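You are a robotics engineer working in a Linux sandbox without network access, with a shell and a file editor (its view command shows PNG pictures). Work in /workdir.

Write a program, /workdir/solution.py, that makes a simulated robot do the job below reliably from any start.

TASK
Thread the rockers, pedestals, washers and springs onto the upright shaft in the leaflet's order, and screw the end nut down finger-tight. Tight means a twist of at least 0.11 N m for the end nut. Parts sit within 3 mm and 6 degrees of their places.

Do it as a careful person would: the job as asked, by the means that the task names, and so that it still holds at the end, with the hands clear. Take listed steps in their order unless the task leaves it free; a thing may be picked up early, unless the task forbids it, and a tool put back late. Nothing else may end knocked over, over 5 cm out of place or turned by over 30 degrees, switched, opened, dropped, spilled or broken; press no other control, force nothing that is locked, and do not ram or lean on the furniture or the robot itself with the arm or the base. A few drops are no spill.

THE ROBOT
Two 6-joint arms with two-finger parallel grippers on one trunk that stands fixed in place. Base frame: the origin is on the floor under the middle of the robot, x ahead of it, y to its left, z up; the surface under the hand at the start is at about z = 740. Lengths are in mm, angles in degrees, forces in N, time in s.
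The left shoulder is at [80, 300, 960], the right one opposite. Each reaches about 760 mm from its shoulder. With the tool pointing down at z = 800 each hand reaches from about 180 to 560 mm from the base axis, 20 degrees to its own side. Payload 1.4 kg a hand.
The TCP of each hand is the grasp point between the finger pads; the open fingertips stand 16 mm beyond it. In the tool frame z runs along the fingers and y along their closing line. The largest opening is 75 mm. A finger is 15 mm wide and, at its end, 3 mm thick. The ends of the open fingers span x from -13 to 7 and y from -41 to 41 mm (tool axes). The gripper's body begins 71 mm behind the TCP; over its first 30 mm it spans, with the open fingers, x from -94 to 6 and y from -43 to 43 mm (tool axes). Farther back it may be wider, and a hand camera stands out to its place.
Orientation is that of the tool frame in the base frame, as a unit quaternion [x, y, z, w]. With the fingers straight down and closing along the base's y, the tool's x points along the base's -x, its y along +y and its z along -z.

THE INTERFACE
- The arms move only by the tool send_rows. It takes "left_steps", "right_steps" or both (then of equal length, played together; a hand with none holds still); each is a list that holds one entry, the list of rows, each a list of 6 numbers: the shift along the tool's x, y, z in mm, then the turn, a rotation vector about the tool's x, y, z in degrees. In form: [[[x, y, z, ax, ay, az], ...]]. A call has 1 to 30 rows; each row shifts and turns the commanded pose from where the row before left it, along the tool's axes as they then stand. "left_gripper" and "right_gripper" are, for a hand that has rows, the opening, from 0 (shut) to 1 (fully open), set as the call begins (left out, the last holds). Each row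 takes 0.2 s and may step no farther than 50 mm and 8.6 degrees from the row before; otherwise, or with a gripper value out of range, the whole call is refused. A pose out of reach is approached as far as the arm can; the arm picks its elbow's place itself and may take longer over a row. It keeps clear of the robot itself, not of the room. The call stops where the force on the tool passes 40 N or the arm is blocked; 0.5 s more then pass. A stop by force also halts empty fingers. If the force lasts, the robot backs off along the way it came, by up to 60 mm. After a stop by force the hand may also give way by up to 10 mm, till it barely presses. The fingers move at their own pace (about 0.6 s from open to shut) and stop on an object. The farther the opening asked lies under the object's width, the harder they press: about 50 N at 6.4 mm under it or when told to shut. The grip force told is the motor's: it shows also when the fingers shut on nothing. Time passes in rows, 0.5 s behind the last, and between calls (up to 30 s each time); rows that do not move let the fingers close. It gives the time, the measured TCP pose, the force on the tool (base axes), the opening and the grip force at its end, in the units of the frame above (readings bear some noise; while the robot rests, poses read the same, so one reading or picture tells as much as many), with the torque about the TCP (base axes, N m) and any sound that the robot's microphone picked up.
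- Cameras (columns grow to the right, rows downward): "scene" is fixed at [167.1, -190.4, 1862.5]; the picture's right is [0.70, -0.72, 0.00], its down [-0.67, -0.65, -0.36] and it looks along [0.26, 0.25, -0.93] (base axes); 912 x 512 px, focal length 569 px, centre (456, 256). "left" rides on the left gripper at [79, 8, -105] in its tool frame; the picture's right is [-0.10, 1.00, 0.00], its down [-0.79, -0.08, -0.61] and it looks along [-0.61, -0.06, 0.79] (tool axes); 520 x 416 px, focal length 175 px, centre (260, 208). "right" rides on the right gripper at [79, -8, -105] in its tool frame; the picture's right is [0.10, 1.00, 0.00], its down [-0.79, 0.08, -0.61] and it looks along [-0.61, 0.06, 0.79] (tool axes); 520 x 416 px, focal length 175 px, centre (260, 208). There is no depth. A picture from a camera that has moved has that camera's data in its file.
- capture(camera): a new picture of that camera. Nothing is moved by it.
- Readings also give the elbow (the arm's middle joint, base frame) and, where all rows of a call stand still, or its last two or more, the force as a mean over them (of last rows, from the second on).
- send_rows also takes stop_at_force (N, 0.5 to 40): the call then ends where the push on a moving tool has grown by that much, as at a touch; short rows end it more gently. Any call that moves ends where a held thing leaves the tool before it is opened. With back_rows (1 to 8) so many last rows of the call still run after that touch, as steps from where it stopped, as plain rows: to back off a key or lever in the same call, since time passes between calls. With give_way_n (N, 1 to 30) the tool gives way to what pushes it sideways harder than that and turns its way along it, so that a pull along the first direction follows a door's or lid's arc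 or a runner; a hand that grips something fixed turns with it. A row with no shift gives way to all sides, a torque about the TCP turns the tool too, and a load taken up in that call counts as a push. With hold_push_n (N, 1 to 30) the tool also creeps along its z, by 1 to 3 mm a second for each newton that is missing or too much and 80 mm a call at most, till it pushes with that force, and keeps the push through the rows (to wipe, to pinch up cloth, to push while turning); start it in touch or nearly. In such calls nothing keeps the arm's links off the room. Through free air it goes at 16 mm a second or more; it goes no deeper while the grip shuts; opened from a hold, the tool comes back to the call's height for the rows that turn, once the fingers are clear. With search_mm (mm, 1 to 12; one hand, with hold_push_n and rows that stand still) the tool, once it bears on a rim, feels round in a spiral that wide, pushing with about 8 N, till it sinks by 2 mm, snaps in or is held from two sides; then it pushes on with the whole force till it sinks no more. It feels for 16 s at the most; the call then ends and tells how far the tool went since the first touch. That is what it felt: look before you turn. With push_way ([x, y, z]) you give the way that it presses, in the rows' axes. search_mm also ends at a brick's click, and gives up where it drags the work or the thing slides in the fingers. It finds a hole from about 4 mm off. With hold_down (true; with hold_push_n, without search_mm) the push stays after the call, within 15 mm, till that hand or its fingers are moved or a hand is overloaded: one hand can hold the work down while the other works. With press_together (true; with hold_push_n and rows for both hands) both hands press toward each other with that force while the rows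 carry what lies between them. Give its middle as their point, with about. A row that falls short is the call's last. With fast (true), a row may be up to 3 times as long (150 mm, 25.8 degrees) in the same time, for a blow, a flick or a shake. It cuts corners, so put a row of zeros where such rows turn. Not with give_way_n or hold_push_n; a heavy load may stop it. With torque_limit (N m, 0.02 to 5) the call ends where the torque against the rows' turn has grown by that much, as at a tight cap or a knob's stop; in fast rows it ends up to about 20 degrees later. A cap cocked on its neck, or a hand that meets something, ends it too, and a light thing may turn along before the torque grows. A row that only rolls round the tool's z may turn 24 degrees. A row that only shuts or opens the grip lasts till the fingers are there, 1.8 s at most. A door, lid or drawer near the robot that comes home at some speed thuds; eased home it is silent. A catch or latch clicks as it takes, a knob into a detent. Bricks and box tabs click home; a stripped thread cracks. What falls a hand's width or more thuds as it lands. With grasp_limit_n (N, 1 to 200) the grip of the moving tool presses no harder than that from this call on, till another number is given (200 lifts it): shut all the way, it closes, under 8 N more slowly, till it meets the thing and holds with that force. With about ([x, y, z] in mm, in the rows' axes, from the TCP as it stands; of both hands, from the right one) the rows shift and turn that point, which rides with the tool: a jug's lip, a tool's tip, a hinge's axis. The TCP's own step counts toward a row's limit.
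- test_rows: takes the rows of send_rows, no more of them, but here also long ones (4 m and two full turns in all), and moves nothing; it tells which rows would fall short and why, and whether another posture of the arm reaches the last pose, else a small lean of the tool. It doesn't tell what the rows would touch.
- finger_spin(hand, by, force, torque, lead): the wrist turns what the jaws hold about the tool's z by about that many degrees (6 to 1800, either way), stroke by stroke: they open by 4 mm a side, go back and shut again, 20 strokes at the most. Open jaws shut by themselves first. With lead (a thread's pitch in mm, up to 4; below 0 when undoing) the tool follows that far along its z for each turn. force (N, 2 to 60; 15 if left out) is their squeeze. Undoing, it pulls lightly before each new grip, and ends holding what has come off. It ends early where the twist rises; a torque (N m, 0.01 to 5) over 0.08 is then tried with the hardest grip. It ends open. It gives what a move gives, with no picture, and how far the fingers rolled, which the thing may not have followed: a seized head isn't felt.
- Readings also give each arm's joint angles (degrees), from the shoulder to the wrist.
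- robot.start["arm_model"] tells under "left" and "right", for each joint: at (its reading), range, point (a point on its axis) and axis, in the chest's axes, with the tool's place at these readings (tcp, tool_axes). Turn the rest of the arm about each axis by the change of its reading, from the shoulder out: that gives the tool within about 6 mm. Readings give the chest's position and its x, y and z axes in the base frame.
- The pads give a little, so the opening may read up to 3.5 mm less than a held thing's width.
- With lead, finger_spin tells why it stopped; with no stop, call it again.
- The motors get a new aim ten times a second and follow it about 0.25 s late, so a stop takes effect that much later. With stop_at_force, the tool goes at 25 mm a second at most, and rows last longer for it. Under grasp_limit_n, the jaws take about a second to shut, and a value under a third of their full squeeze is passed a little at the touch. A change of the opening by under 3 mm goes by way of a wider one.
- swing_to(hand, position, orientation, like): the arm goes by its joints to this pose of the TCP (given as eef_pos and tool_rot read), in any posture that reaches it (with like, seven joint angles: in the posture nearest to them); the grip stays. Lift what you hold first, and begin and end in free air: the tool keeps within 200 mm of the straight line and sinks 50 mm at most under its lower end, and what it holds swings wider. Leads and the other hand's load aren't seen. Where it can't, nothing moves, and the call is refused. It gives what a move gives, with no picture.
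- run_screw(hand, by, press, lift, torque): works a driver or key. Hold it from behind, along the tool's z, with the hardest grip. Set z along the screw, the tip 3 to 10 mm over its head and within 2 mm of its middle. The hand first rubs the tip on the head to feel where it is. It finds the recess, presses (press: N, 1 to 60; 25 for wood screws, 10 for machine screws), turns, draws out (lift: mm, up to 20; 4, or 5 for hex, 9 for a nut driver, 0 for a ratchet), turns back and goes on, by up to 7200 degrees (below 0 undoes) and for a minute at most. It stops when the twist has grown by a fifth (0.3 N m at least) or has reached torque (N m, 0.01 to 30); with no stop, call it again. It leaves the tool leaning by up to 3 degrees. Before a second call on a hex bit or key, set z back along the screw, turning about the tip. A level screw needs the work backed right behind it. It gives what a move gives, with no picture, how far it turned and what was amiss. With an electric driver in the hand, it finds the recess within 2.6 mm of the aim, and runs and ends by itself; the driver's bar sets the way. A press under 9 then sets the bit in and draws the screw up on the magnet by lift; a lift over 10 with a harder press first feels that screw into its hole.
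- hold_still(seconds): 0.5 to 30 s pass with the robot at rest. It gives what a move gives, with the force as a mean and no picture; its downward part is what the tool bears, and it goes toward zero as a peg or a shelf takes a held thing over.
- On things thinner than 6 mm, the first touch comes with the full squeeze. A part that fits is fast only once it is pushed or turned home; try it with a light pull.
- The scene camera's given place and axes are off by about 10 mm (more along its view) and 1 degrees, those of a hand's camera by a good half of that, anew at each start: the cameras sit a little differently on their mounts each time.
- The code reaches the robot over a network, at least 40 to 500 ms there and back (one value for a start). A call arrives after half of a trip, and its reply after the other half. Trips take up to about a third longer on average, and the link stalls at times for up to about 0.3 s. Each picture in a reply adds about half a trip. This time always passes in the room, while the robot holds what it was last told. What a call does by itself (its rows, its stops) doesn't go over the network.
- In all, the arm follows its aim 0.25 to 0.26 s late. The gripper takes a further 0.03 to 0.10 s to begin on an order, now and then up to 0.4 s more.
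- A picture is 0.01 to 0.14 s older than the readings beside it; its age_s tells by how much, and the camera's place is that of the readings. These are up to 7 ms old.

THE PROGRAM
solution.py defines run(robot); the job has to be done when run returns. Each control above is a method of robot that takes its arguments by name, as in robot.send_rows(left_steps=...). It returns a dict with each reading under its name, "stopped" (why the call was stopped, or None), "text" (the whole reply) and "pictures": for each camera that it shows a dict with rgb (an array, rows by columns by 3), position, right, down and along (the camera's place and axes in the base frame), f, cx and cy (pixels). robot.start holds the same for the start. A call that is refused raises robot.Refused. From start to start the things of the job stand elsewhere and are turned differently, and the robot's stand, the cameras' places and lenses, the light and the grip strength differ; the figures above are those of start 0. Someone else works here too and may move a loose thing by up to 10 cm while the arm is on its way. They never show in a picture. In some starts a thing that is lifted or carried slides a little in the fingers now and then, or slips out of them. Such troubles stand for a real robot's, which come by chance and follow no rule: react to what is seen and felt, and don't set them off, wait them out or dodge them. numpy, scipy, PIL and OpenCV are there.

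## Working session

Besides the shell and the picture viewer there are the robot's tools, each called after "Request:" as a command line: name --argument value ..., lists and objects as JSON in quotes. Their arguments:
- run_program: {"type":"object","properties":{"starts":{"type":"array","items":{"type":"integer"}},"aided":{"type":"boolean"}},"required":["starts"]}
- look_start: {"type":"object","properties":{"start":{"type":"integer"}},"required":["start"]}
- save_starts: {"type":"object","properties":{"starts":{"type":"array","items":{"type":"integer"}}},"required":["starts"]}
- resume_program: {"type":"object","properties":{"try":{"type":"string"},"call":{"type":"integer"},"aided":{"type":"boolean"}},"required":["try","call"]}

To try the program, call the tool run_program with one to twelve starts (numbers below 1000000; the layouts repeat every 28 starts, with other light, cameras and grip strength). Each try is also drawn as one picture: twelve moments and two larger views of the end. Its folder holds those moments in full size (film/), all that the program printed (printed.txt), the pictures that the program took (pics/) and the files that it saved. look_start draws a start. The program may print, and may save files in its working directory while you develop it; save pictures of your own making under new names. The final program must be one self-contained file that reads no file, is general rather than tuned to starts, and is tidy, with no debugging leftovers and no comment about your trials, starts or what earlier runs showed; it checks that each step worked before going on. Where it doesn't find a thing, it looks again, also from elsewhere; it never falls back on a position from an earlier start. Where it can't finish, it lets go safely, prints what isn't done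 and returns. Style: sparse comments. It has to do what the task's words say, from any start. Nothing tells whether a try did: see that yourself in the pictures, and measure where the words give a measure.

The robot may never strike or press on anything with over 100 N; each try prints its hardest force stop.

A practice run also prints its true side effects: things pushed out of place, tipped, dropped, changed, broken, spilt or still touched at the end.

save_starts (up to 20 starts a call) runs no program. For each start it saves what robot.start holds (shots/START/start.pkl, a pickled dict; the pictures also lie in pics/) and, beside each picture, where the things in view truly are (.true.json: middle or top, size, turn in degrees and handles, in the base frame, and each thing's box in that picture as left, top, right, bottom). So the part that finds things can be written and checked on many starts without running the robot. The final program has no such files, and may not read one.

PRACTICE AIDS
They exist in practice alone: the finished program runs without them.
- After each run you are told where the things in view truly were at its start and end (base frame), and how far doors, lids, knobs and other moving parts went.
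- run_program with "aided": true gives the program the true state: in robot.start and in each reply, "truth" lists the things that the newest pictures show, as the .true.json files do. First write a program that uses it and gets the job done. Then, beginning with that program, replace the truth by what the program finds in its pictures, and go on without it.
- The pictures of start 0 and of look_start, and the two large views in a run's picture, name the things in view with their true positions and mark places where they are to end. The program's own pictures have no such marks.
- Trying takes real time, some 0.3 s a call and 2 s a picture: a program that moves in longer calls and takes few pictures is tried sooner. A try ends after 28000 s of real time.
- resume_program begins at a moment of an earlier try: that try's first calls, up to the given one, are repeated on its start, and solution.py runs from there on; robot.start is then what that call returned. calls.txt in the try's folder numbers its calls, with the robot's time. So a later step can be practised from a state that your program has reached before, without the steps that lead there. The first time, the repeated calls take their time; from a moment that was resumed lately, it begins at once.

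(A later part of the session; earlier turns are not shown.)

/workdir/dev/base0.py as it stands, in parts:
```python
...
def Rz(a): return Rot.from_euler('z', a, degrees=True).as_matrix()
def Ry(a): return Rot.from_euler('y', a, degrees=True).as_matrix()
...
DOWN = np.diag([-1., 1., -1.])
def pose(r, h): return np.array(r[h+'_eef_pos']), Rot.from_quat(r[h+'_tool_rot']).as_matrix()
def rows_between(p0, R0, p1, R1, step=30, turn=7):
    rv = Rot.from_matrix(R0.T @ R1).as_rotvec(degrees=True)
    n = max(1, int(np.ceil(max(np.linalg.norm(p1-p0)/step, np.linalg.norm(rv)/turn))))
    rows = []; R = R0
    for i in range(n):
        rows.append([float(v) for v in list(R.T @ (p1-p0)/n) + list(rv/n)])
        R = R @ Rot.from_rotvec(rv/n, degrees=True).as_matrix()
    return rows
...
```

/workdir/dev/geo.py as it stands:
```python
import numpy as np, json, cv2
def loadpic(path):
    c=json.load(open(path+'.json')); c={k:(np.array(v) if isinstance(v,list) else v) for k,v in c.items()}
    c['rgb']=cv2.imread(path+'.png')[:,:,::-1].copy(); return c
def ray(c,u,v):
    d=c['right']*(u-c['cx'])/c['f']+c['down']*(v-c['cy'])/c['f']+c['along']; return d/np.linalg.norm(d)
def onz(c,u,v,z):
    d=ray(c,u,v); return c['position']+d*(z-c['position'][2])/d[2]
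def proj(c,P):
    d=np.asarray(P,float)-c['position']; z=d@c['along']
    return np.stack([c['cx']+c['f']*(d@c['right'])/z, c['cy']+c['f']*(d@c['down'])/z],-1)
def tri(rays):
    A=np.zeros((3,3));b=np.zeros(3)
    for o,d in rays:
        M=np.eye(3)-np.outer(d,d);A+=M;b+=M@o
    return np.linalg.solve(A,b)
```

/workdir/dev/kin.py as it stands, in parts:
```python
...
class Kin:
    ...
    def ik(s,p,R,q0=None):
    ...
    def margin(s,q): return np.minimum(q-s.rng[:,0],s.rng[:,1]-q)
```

View /tmp/a.png

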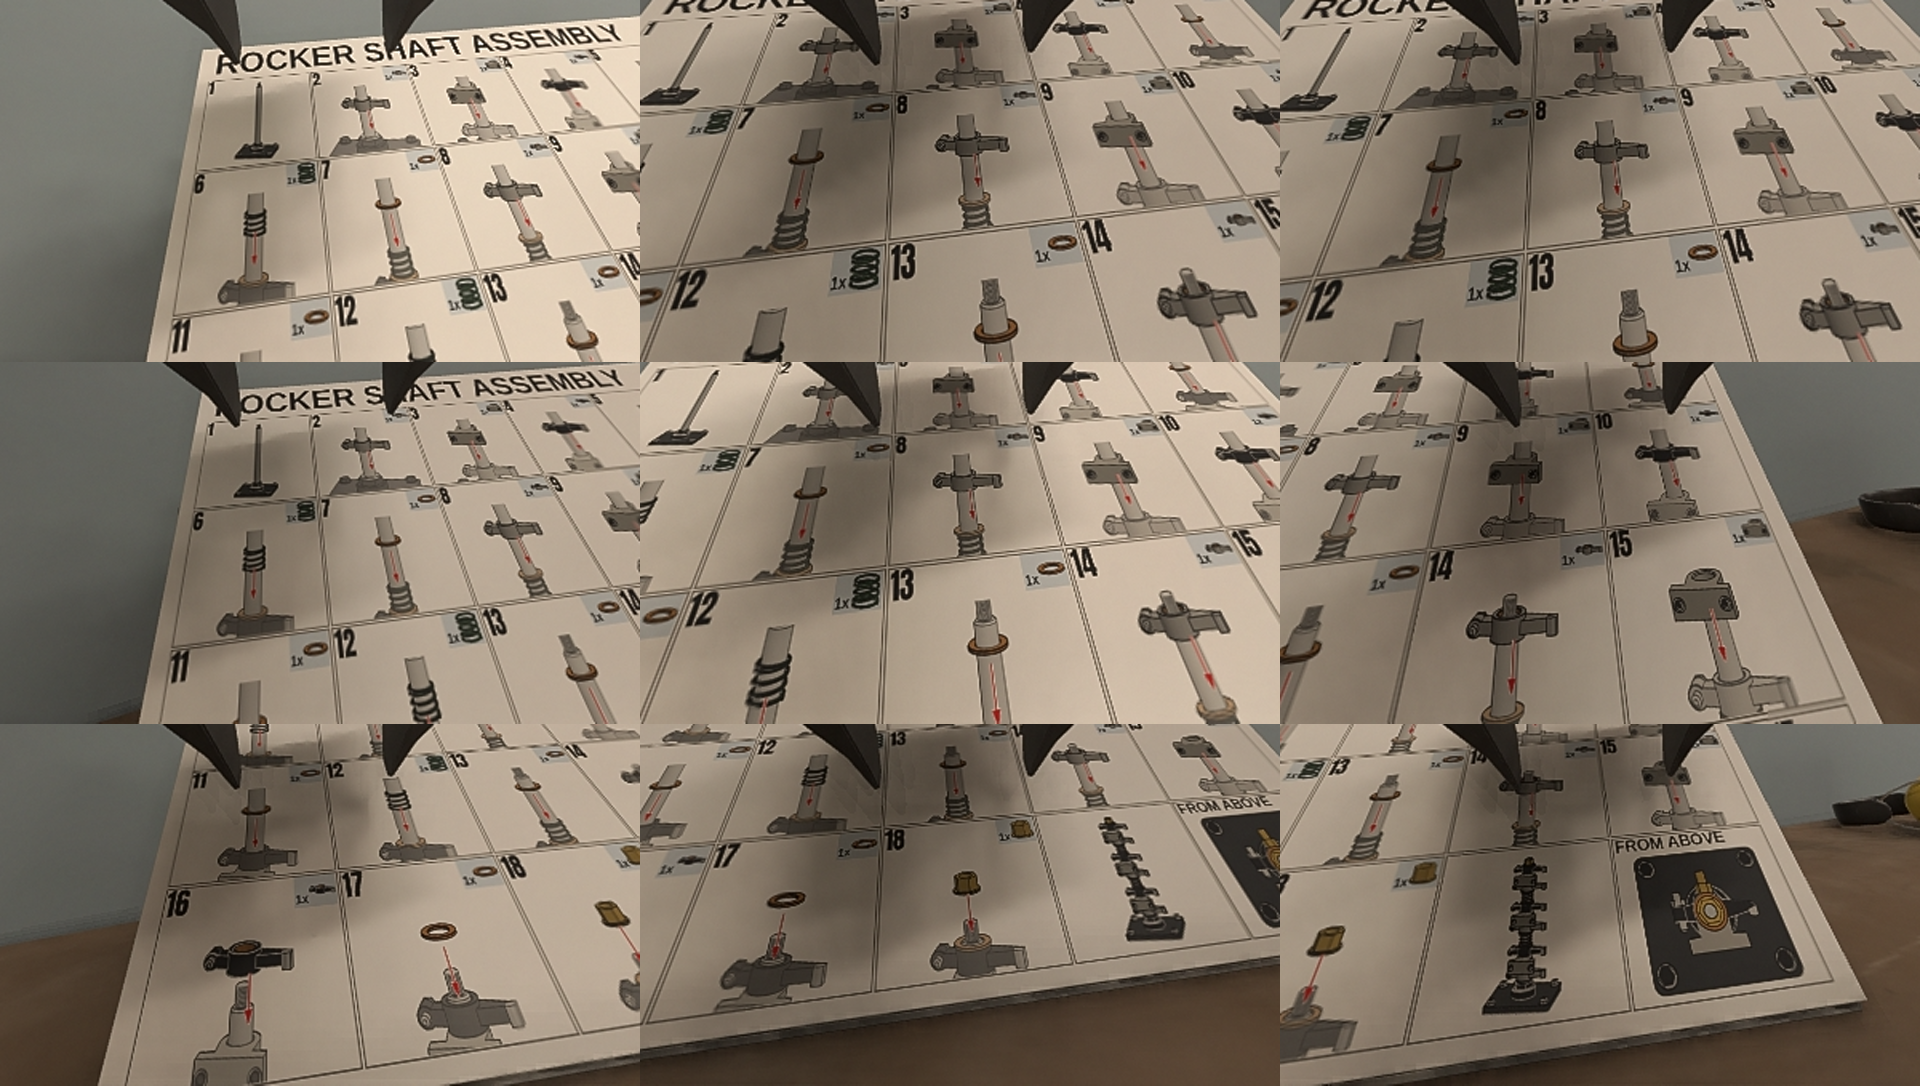

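```bash
cd /workdir; python3 -c "
import cv2, numpy as np, glob
fs=sorted(glob.glob('runs/005_start1/pics/*left.png'))[1:10]
ims=[cv2.imread(f)[::-1,::-1][190:,60:460] for f in fs]
def c(i,x,y,w,h,k):
    im=ims[i][y:y+h,x:x+w].astype(float); im=np.clip(im/np.percentile(im,98,axis=(0,1))*255,0,255).astype(np.uint8)
    return cv2.resize(im,None,fx=k,fy=k,interpolation=cv2.INTER_LANCZOS4)
a=np.hstack([c(6,160,0,90,70,7),c(6,260,45,90,70,7),c(7,230,90,90,70,7)])
b=np.hstack([c(7,110,25,90,70,7),c(5,260,45,90,70,7),c(0,265,35,90,70,7)])
cv2.imwrite('/tmp/a.png',np.vstack([a,b]))
cv2.imwrite('/tmp/b.png',c(8,110,65,230,130,7))
"
```

```text
(no output)
```

View /tmp/a.png

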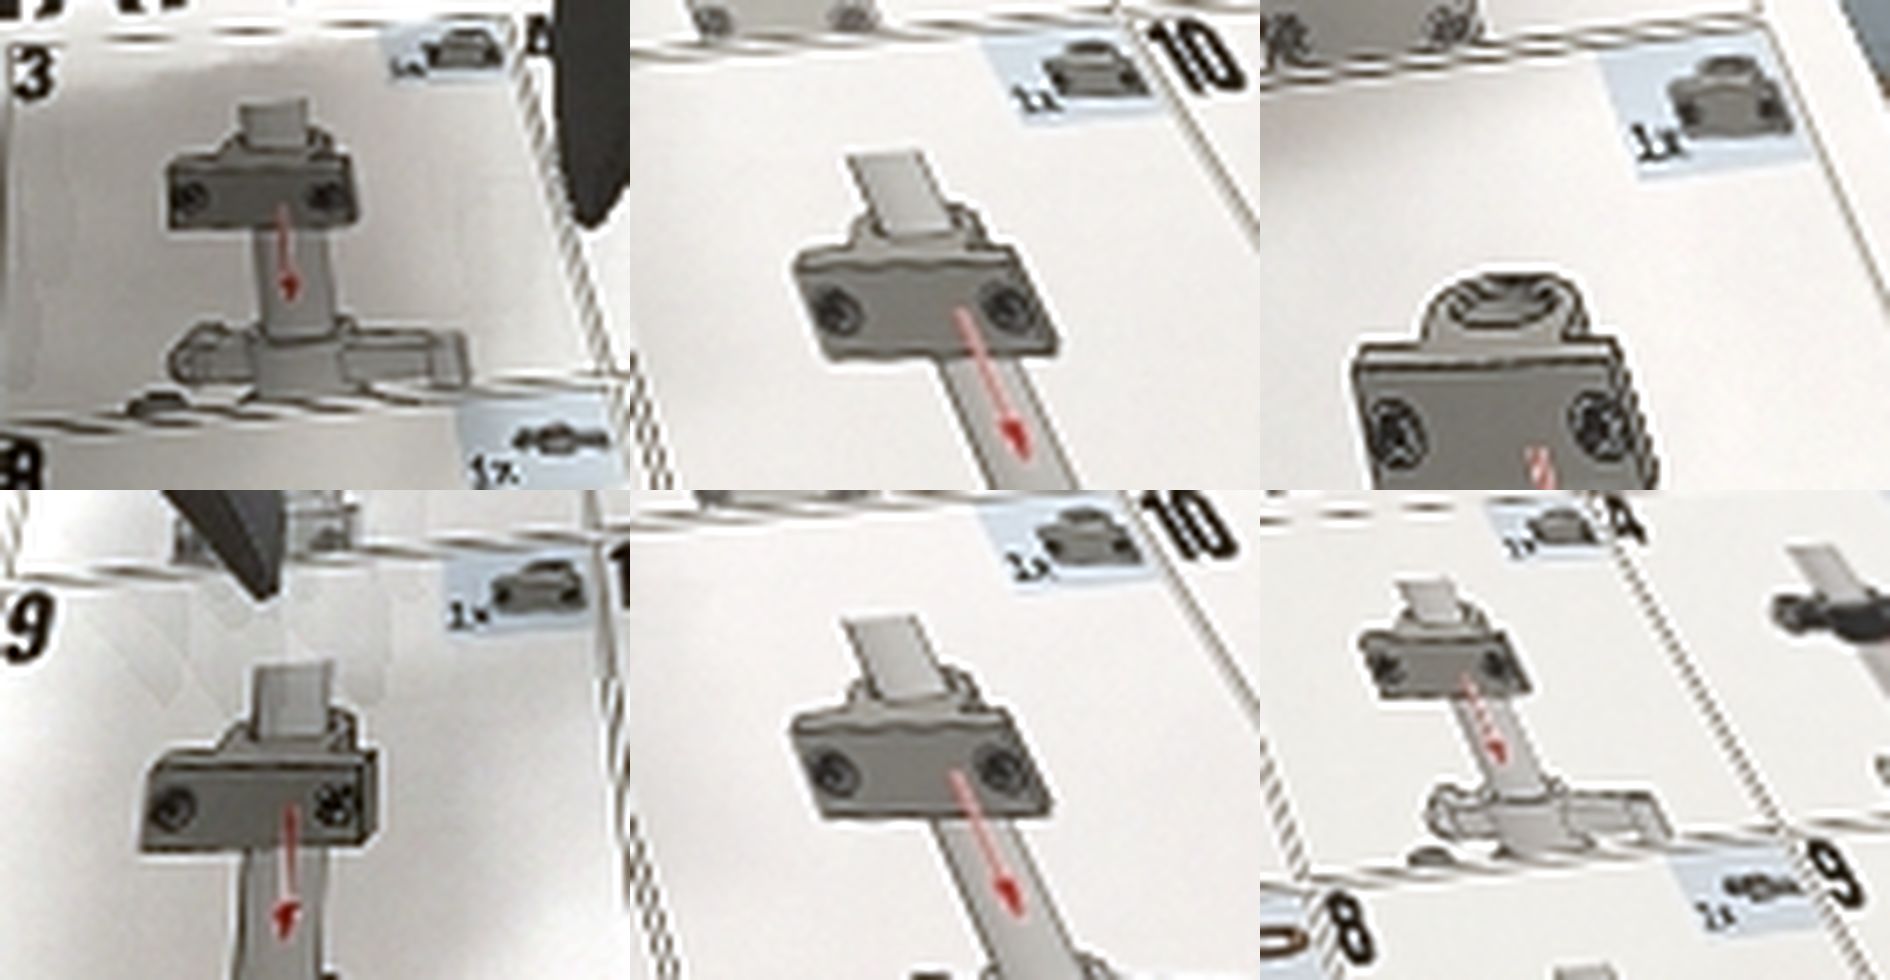

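View /tmp/b.png

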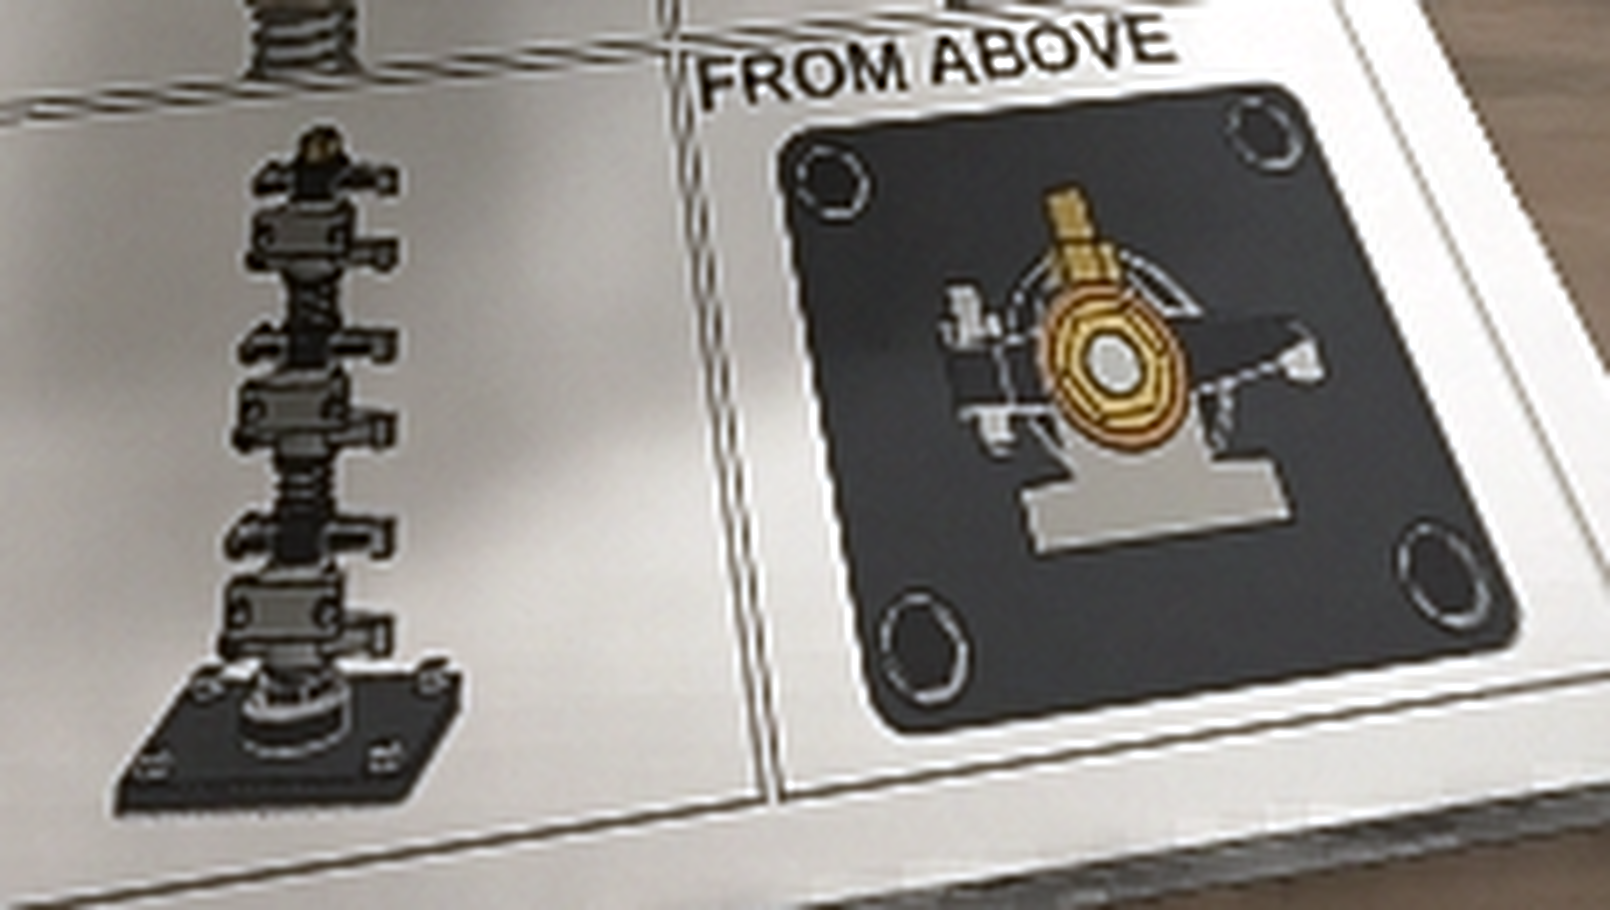

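```bash
cd /workdir; python3 -c "
import cv2, numpy as np, glob
fs=['058_left','060_left','062_left','066_left','068_left','071_right','073_right','075_right','078_right']
ims=[cv2.imread('runs/005_start1/pics/'+f+'.png')[::-1,::-1] for f in fs]
cv2.imwrite('/tmp/a.png',np.vstack([np.hstack(ims[k:k+3]) for k in (0,3,6)]))
import json
print({tuple(t['name'] for t in json.load(open(f'shots/{i}/pics/000_scene.true.json'))['things']) for i in range(40)})
"
```

```text
{('inlet rocker', 'plain pedestal', 'exhaust rocker', 'thrust washer', 'spacer spring', 'thrust washer', 'inlet rocker', 'oil-feed pedestal', 'exhaust rocker', 'thrust washer', 'spacer spring', 'thrust washer', 'inlet rocker', 'plain pedestal', 'exhaust rocker', 'thrust washer'), ('inlet rocker', 'plain pedestal', 'exhaust rocker', 'spacer spring', 'thrust washer', 'inlet rocker', 'oil-feed pedestal', 'exhaust rocker', 'thrust washer', 'spacer spring', 'thrust washer', 'inlet rocker', 'plain pedestal', 'exhaust rocker', 'thrust washer', 'end nut')}
```

View /tmp/a.png

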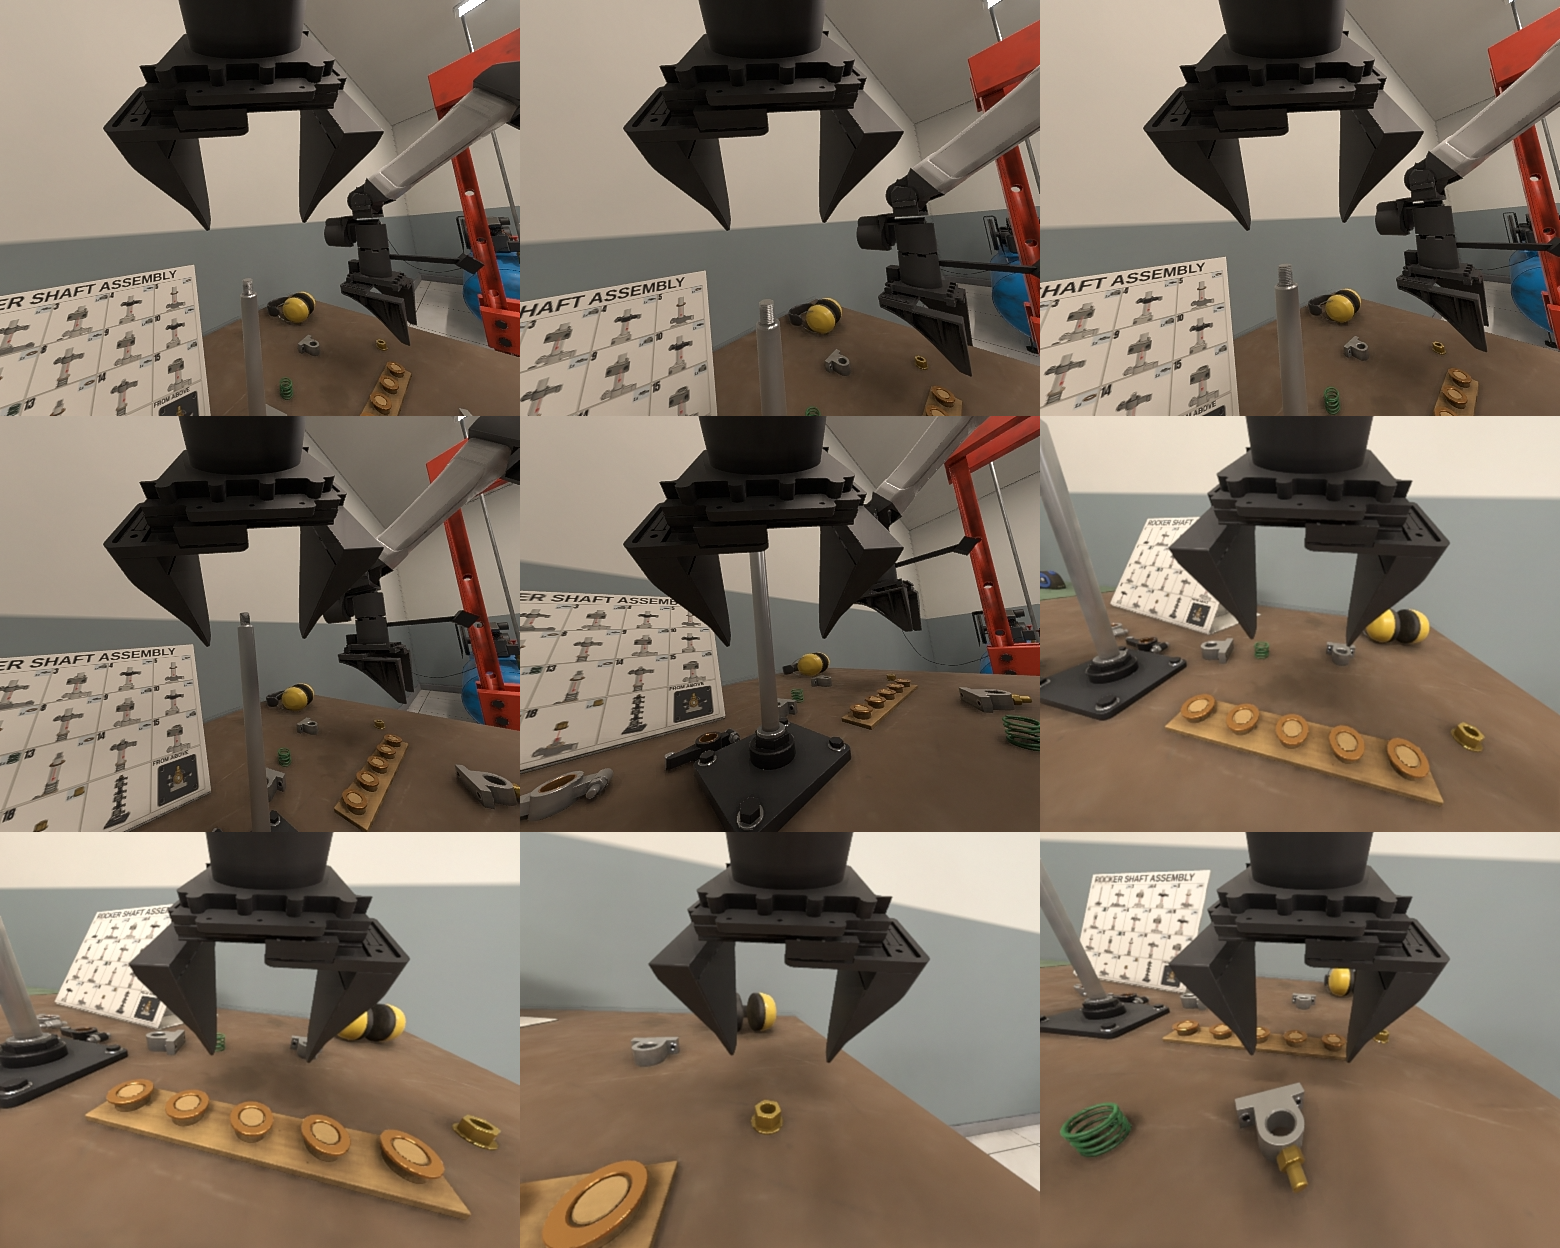

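```bash
cd /workdir; python3 -c "
import cv2, numpy as np, glob
L=lambda f:cv2.imread('runs/005_start1/pics/'+f+'.png')[::-1,::-1]
def c(f,x,y,w,h,k):
    im=L(f)[y:y+h,x:x+w].astype(float); im=np.clip((im/255)**0.7*255,0,255).astype(np.uint8)
    return cv2.resize(im,None,fx=k,fy=k,interpolation=cv2.INTER_LANCZOS4)
a=np.hstack([c('062_left',215,250,60,60,8),c('060_left',218,285,60,60,8),c('075_right',218,255,60,60,8),c('073_right',220,260,60,60,8)])
b=np.hstack([c('058_left',310,170,192,192,5),c('068_left',160,260,192,156,5)[:960] if 0 else np.pad(c('068_left',160,260,192,156,5),((0,180),(0,0),(0,0)))])
cv2.imwrite('/tmp/a.png',np.vstack([a,b]))
"
```

```text
(no output)
```

View /tmp/a.png

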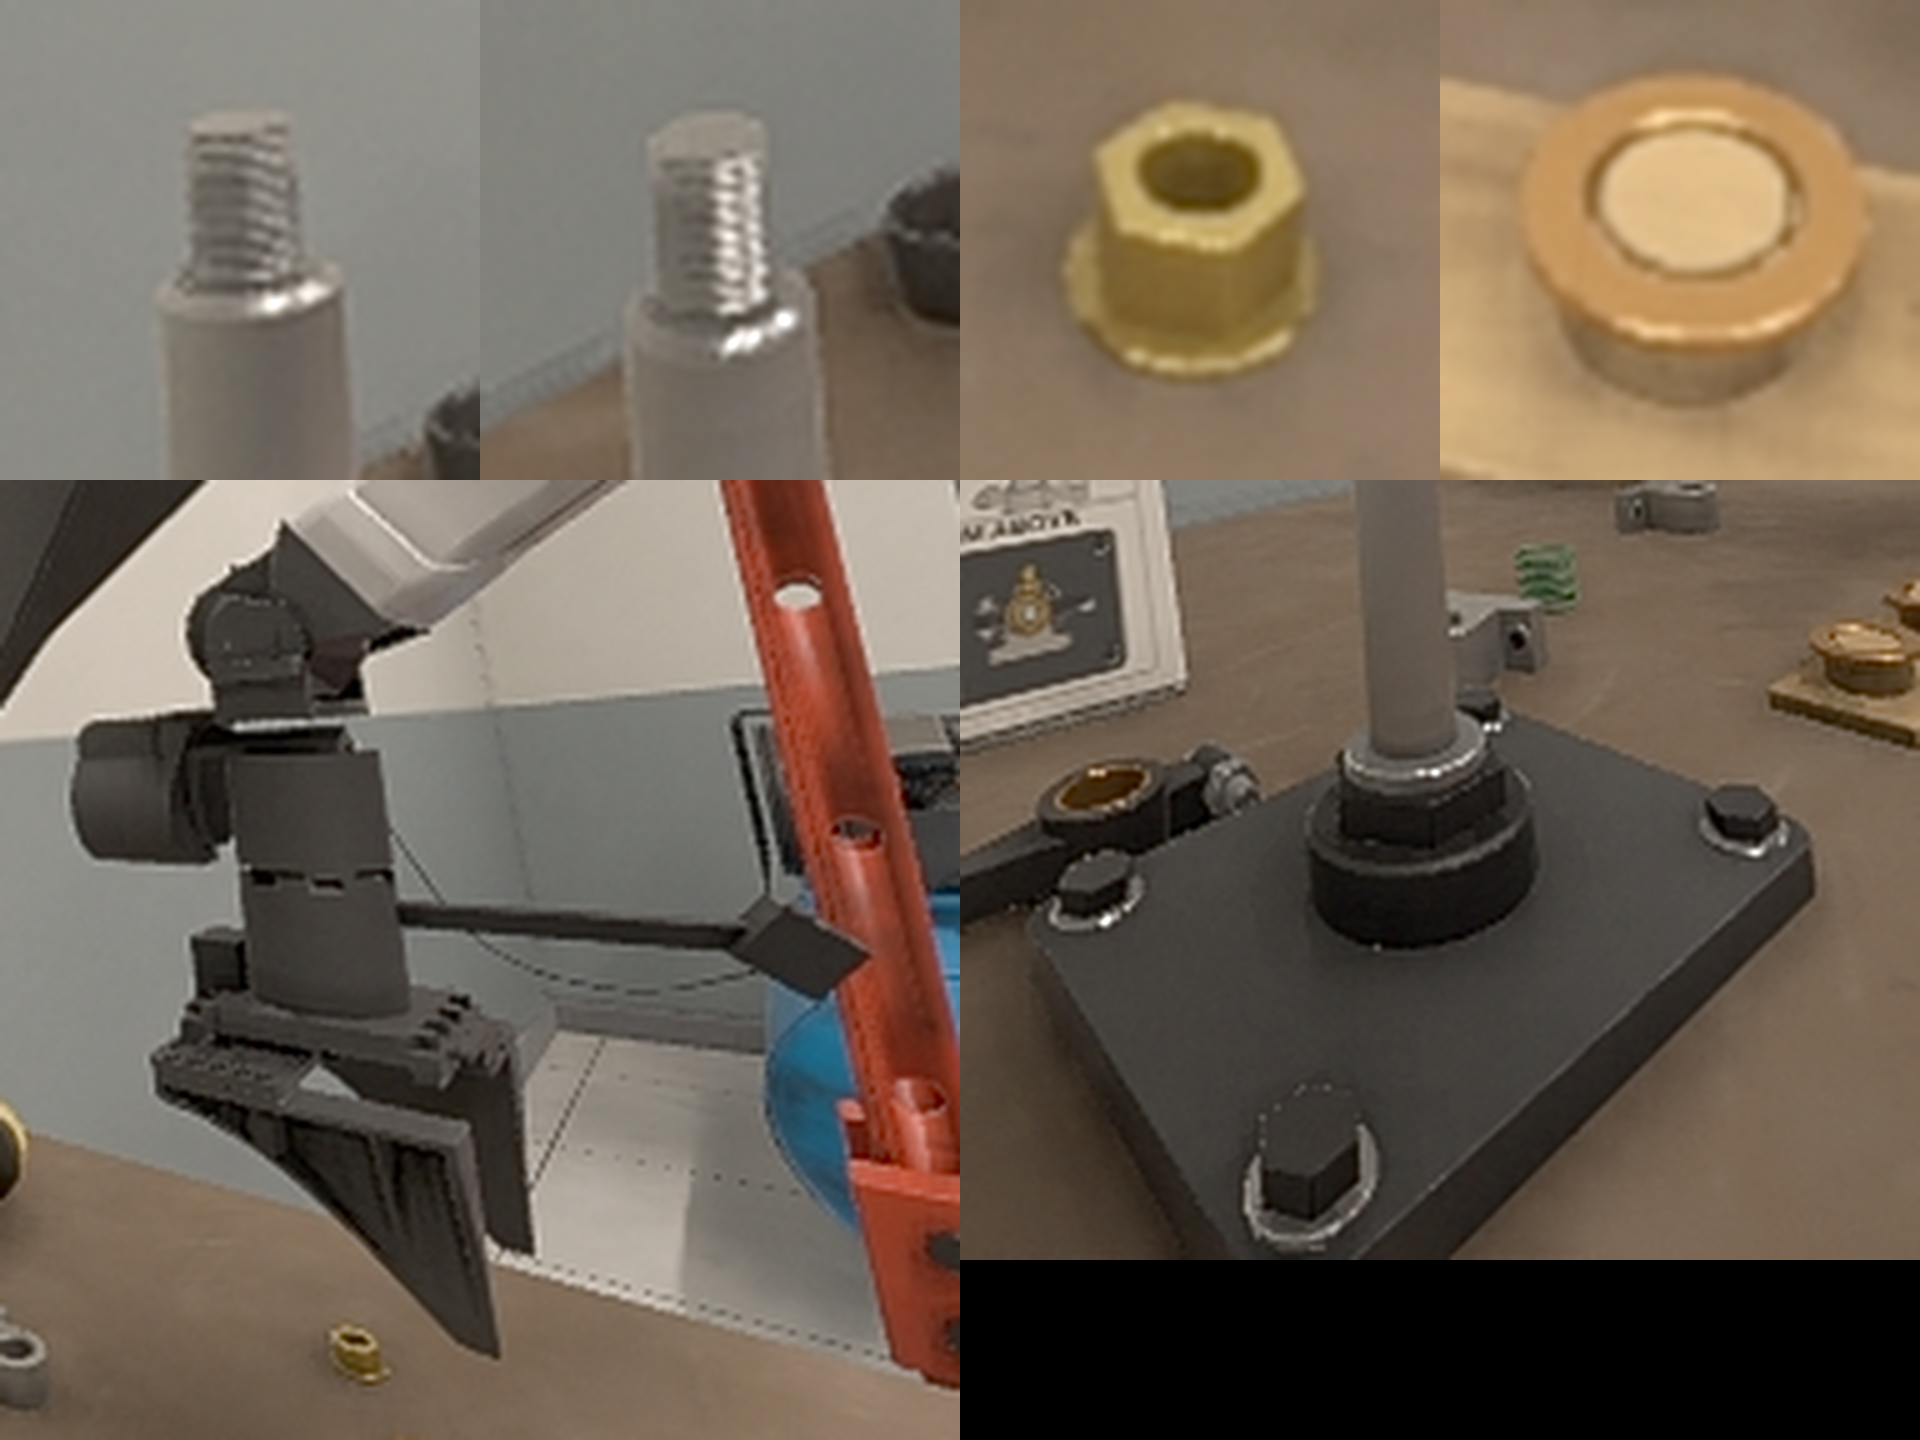

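```bash
cd /workdir
cat > dev/base1.py <<'EOF'
def tool(az, tilt, roll=0): return Rz(az) @ Ry(-tilt) @ DOWN @ Rz(roll)
class Bot1:
    def __init__(s, robot):
        s.r = robot; s.last = robot.start; s.log = []
        s.cmd = {h: pose(robot.start, h) for h in ('left', 'right')}
        s.K = {h: Kin(robot.start, h) for h in ('left', 'right')}
    def go(s, h, p, R, grip=None, step=35, say=False, **kw):
        p = np.array(p, float)
        rows = rows_between(*s.cmd[h], p, R, step=step)
        for i in range(0, len(rows), 30):
            a = {h+'_steps': [rows[i:i+30]]}
            if grip is not None: a[h+'_gripper'] = grip
            s.last = s.r.send_rows(**a, **kw)
            if s.last['stopped']: break
        s.cmd[h] = (p, R)
        p2, R2 = pose(s.last, h)
        if s.last['stopped'] or np.linalg.norm(p2-p) > 15: s.cmd[h] = (p2, R2); say = True
        if say: print('go', h, np.round(p), 'err', np.round(p2-p, 1), np.round(Rot.from_matrix(R2 @ R.T).as_rotvec(degrees=True), 1), s.last['stopped'], s.last[h+'_contact_force'], s.last[h+'_gripper_width'])
        return s.last
    def cap(s, c, tag=''):
        r = s.r.capture(camera=c)
        s.log.append(dict(cam=c, tag=tag, pic=r['pictures'][c], truth=r.get('truth'), read={k: v for k, v in s.last.items() if k not in ('pictures', 'truth')}))
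        return r['pictures'][c]
    def save(s): pickle.dump(dict(start=s.r.start, log=s.log), open('log.pkl', 'wb'))
EOF
cat dev/base0.py dev/kin.py dev/base1.py > solution.py; cat >> solution.py <<'EOF'
def run(robot):
    b = Bot1(robot)
    T = robot.start['truth']
    rng = np.random.default_rng(1)
    w = [t['centre'] for t in T if 'washer' in t['name']]
    S = np.array([w[0][0], min(c[1] for c in w) + 354.])
    for h, sg in (('left', 1), ('right', -1)):
        base = np.array([60, 300*sg])
        seen = set()
        for t in sorted(T, key=lambda t: np.linalg.norm(np.array(t['centre'][:2])-base)):
            c = np.array(t['centre']); d = c[:2]-base
            if t['name'] in seen or np.linalg.norm(d) > 430 or np.linalg.norm(c[:2]-S) < 170: continue
            seen.add(t['name'])
            az = np.degrees(np.arctan2(d[1], d[0]))
            R = tool(az, 0)
            cam = R @ np.array([79, 8*sg, -105])
            p = np.r_[c[:2] - cam[:2] - 15*d/np.linalg.norm(d), 800]
            if np.linalg.norm(p[:2]-S) < 130: continue
            b.go(h, p+[0,0,30], R); b.go(h, p, R); b.cap(h, 'top '+t['name']); b.go(h, p+[0,0,40], R)
        n = 0
        while n < 26:
            p = np.array([rng.uniform(330, 560), sg*rng.uniform(60, 420), rng.uniform(870, 1100)])
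            az0 = np.degrees(np.arctan2(p[1]-base[1], p[0]-base[0]))
            R = tool(az0 - sg*rng.uniform(-20, 70), rng.uniform(0, 65), rng.uniform(-15, 15))
            if sg*(p[1]-S[1]) < 150: continue
            q, ok = b.K[h].ik(p, R)
            if not ok or b.K[h].margin(q).min() < 10 or q[2] < 35: continue
            b.go(h, p, R); b.cap(h, 'rand'); n += 1
        b.go(h, [300, sg*480, 950], tool(sg*35, 10))
    b.cap('scene')
    b.save()
EOF
```

```text
(no output)
```

Request:
run_program --starts '[1,11]' --aided true

```text
start 1: the program ran to its end; ended at 142 s after 127 calls; force stops 0; side effects: none; picture: runs/006_start1/film.png
truly, at the start (base frame, mm): inlet rocker middle [313.0, 38.0, 749.0], turned -106.0 degrees; plain pedestal middle [625.0, -300.0, 751.0], turned 93.0 degrees; exhaust rocker middle [545.0, 50.0, 749.0], turned 92.0 degrees; thrust washer middle [445.0, -354.0, 757.0], turned -90.0 degrees; spacer spring middle [590.0, -156.0, 752.0], turned -126.0 degrees; thrust washer middle [445.0, -302.0, 757.0], turned -90.0 degrees; inlet rocker middle [357.0, 357.0, 749.0], turned -77.0 degrees; oil-feed pedestal middle [309.0, -309.0, 751.0], turned 119.0 degrees; exhaust rocker middle [425.0, 147.0, 749.0], turned 155.0 degrees; thrust washer middle [445.0, -250.0, 757.0], turned -90.0 degrees; spacer spring middle [296.0, -186.0, 752.0], turned -39.0 degrees; thrust washer middle [445.0, -198.0, 757.0], turned -90.0 degrees; inlet rocker middle [575.0, 173.0, 749.0], turned 75.0 degrees; plain pedestal middle [565.0, -80.0, 751.0], turned 18.0 degrees; exhaust rocker middle [443.0, 243.0, 749.0], turned -63.0 degrees; thrust washer middle [445.0, -146.0, 757.0], turned -90.0 degrees
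truly, at the end (base frame, mm): inlet rocker middle [313.0, 38.0, 749.0], turned -106.0 degrees; plain pedestal middle [625.0, -300.0, 751.0], turned 93.0 degrees; exhaust rocker middle [545.0, 50.0, 749.0], turned 92.0 degrees; thrust washer middle [445.0, -354.0, 757.0], turned -90.0 degrees; spacer spring middle [590.0, -156.0, 752.0], turned -126.0 degrees; thrust washer middle [445.0, -302.0, 757.0], turned -90.0 degrees; inlet rocker middle [357.0, 357.0, 749.0], turned -77.0 degrees; oil-feed pedestal middle [309.0, -309.0, 751.0], turned 119.0 degrees; exhaust rocker middle [425.0, 147.0, 749.0], turned 155.0 degrees; thrust washer middle [445.0, -250.0, 757.0], turned -90.0 degrees; spacer spring middle [296.0, -186.0, 752.0], turned -39.0 degrees; thrust washer middle [445.0, -198.0, 757.0], turned -90.0 degrees; inlet rocker middle [575.0, 173.0, 749.0], turned 75.0 degrees; plain pedestal middle [565.0, -80.0, 751.0], turned 18.0 degrees; exhaust rocker middle [443.0, 243.0, 749.0], turned -63.0 degrees; thrust washer middle [445.0, -146.0, 757.0], turned -90.0 degrees

start 11: the program ran to its end; ended at 137 s after 131 calls; force stops 1, the hardest at 40 N; side effects: none; picture: runs/006_start11/film.png
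truly, at the start (base frame, mm): inlet rocker middle [529.0, 287.0, 749.0], turned 44.0 degrees; plain pedestal middle [552.0, -96.0, 751.0], turned 6.0 degrees; exhaust rocker middle [319.0, 202.0, 749.0], turned -118.0 degrees; thrust washer middle [445.0, -354.0, 757.0], turned -90.0 degrees; spacer spring middle [533.0, -215.0, 752.0], turned -105.0 degrees; thrust washer middle [445.0, -302.0, 757.0], turned -90.0 degrees; inlet rocker middle [351.0, 87.0, 749.0], turned 171.0 degrees; oil-feed pedestal middle [332.0, -175.0, 751.0], turned 152.0 degrees; exhaust rocker middle [444.0, 144.0, 749.0], turned -66.0 degrees; thrust washer middle [445.0, -250.0, 757.0], turned -90.0 degrees; spacer spring middle [275.0, -42.0, 752.0], turned 124.0 degrees; thrust washer middle [445.0, -198.0, 757.0], turned -90.0 degrees; inlet rocker middle [345.0, -8.0, 749.0], turned 117.0 degrees; plain pedestal middle [359.0, -307.0, 751.0], turned -172.0 degrees; exhaust rocker middle [339.0, 319.0, 749.0], turned 113.0 degrees; thrust washer middle [445.0, -146.0, 757.0], turned -90.0 degrees
truly, at the end (base frame, mm): inlet rocker middle [529.0, 287.0, 749.0], turned 44.0 degrees; plain pedestal middle [552.0, -96.0, 751.0], turned 6.0 degrees; exhaust rocker middle [319.0, 202.0, 749.0], turned -118.0 degrees; thrust washer middle [445.0, -354.0, 757.0], turned -90.0 degrees; spacer spring middle [533.0, -215.0, 752.0], turned -105.0 degrees; thrust washer middle [445.0, -302.0, 757.0], turned -90.0 degrees; inlet rocker middle [351.0, 87.0, 749.0], turned 171.0 degrees; oil-feed pedestal middle [332.0, -175.0, 751.0], turned 152.0 degrees; exhaust rocker middle [444.0, 144.0, 749.0], turned -66.0 degrees; thrust washer middle [445.0, -250.0, 757.0], turned -90.0 degrees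; spacer spring middle [275.0, -42.0, 752.0], turned 124.0 degrees; thrust washer middle [445.0, -198.0, 757.0], turned -90.0 degrees; inlet rocker middle [345.0, -8.0, 749.0], turned 117.0 degrees; plain pedestal middle [359.0, -307.0, 751.0], turned -172.0 degrees; exhaust rocker middle [339.0, 319.0, 749.0], turned 113.0 degrees; thrust washer middle [445.0, -146.0, 757.0], turned -90.0 degrees
go left [ 302. -100.  830.] err [ 52.7 191.5   8.8] [ 0.1  0.2 26. ] stopped in row 5 (left hand): the force on the tool passed its limit at 40 N (the readings are from after the stop); the commanded pose is now the measured one [-1.3, 0.4, -0.8] 75.0
go left [ 302. -100.  800.] err [ 47.2 188.4  40.4] [ 0.7  1.1 25.1] stopped in row 2 (left hand): the arm was blocked; the commanded pose is now the measured one [1.2, -0.8, 0.4] 75.0
go left [ 302. -100.  840.] err [ 11.4 207.2  39.5] [11.7 10.7 24.3] stopped in row 4 (left hand): the arm was blocked (forearm on something outside); the commanded pose is now the measured one [2.2, -0.4, 0.3] 75.0
go left [347. 407. 994.] err [  4.7  -7.3 -14.8] [-1.8 -1.9  0.1] None [5.1, 2.1, 1.8] 75.0
go right [310.  12. 830.] err [  42.  -114.1   20.4] [ -3.    3.9 -17.9] stopped in row 5 (right hand): the arm was blocked (forearm on something outside); the commanded pose is now the measured one [-3.9, -6.2, -0.1] 74.9
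go right [310.  12. 800.] err [  37.  -116.9   53.8] [ -4.2   5.2 -17.8] stopped in row 4 (right hand): the arm was blocked (forearm on something outside); the commanded pose is now the measured one [2.5, -1.5, 0.6] 74.9
go right [310.  12. 840.] err [  31.1 -120.5   20.2] [ -6.1   6.8 -17.7] stopped in row 4 (right hand): the arm was blocked (forearm on something outside); the commanded pose is now the measured one [5.5, 1.3, -0.5] 74.9
go right [ 509. -294.  830.] err [ 9.9 11.5 -0.9] [ 0.9 -2.3  0.9] None [5.3, -1.0, -0.3] 74.9
```

```bash
ls /workdir/runs
```

```text
003_start1
004_start1
005_start1
006_start1
006_start11
```

```bash
cd /workdir; cat > /tmp/t.py <<'EOF'
import sys; sys.path.insert(0,'/workdir/dev')
from geo import *; import pickle
out=[]
for run in ['006_start1','006_start11']:
    D=pickle.load(open(f'/workdir/runs/{run}/log.pkl','rb'))
    for i,e in enumerate(D['log']):
        if e['tag'].startswith('top'):
            print(run,i,e['tag'],e['cam'])
            out.append(e['pic']['rgb'][:200,160:360,::-1])
while len(out)%4: out.append(out[0]*0)
im=np.vstack([np.hstack(out[k:k+4]) for k in range(0,len(out),4)])
cv2.imwrite('/tmp/a.png',cv2.resize(im,None,fx=2,fy=2,interpolation=cv2.INTER_CUBIC))
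EOF
python3 /tmp/t.py
```

```text
006_start1 0 top inlet rocker left
006_start1 1 top exhaust rocker left
006_start1 28 top oil-feed pedestal right
006_start1 29 top spacer spring right
006_start1 30 top thrust washer right
006_start11 0 top exhaust rocker left
006_start11 1 top spacer spring left
006_start11 28 top plain pedestal right
006_start11 29 top oil-feed pedestal right
006_start11 30 top spacer spring right
006_start11 31 top thrust washer right
```

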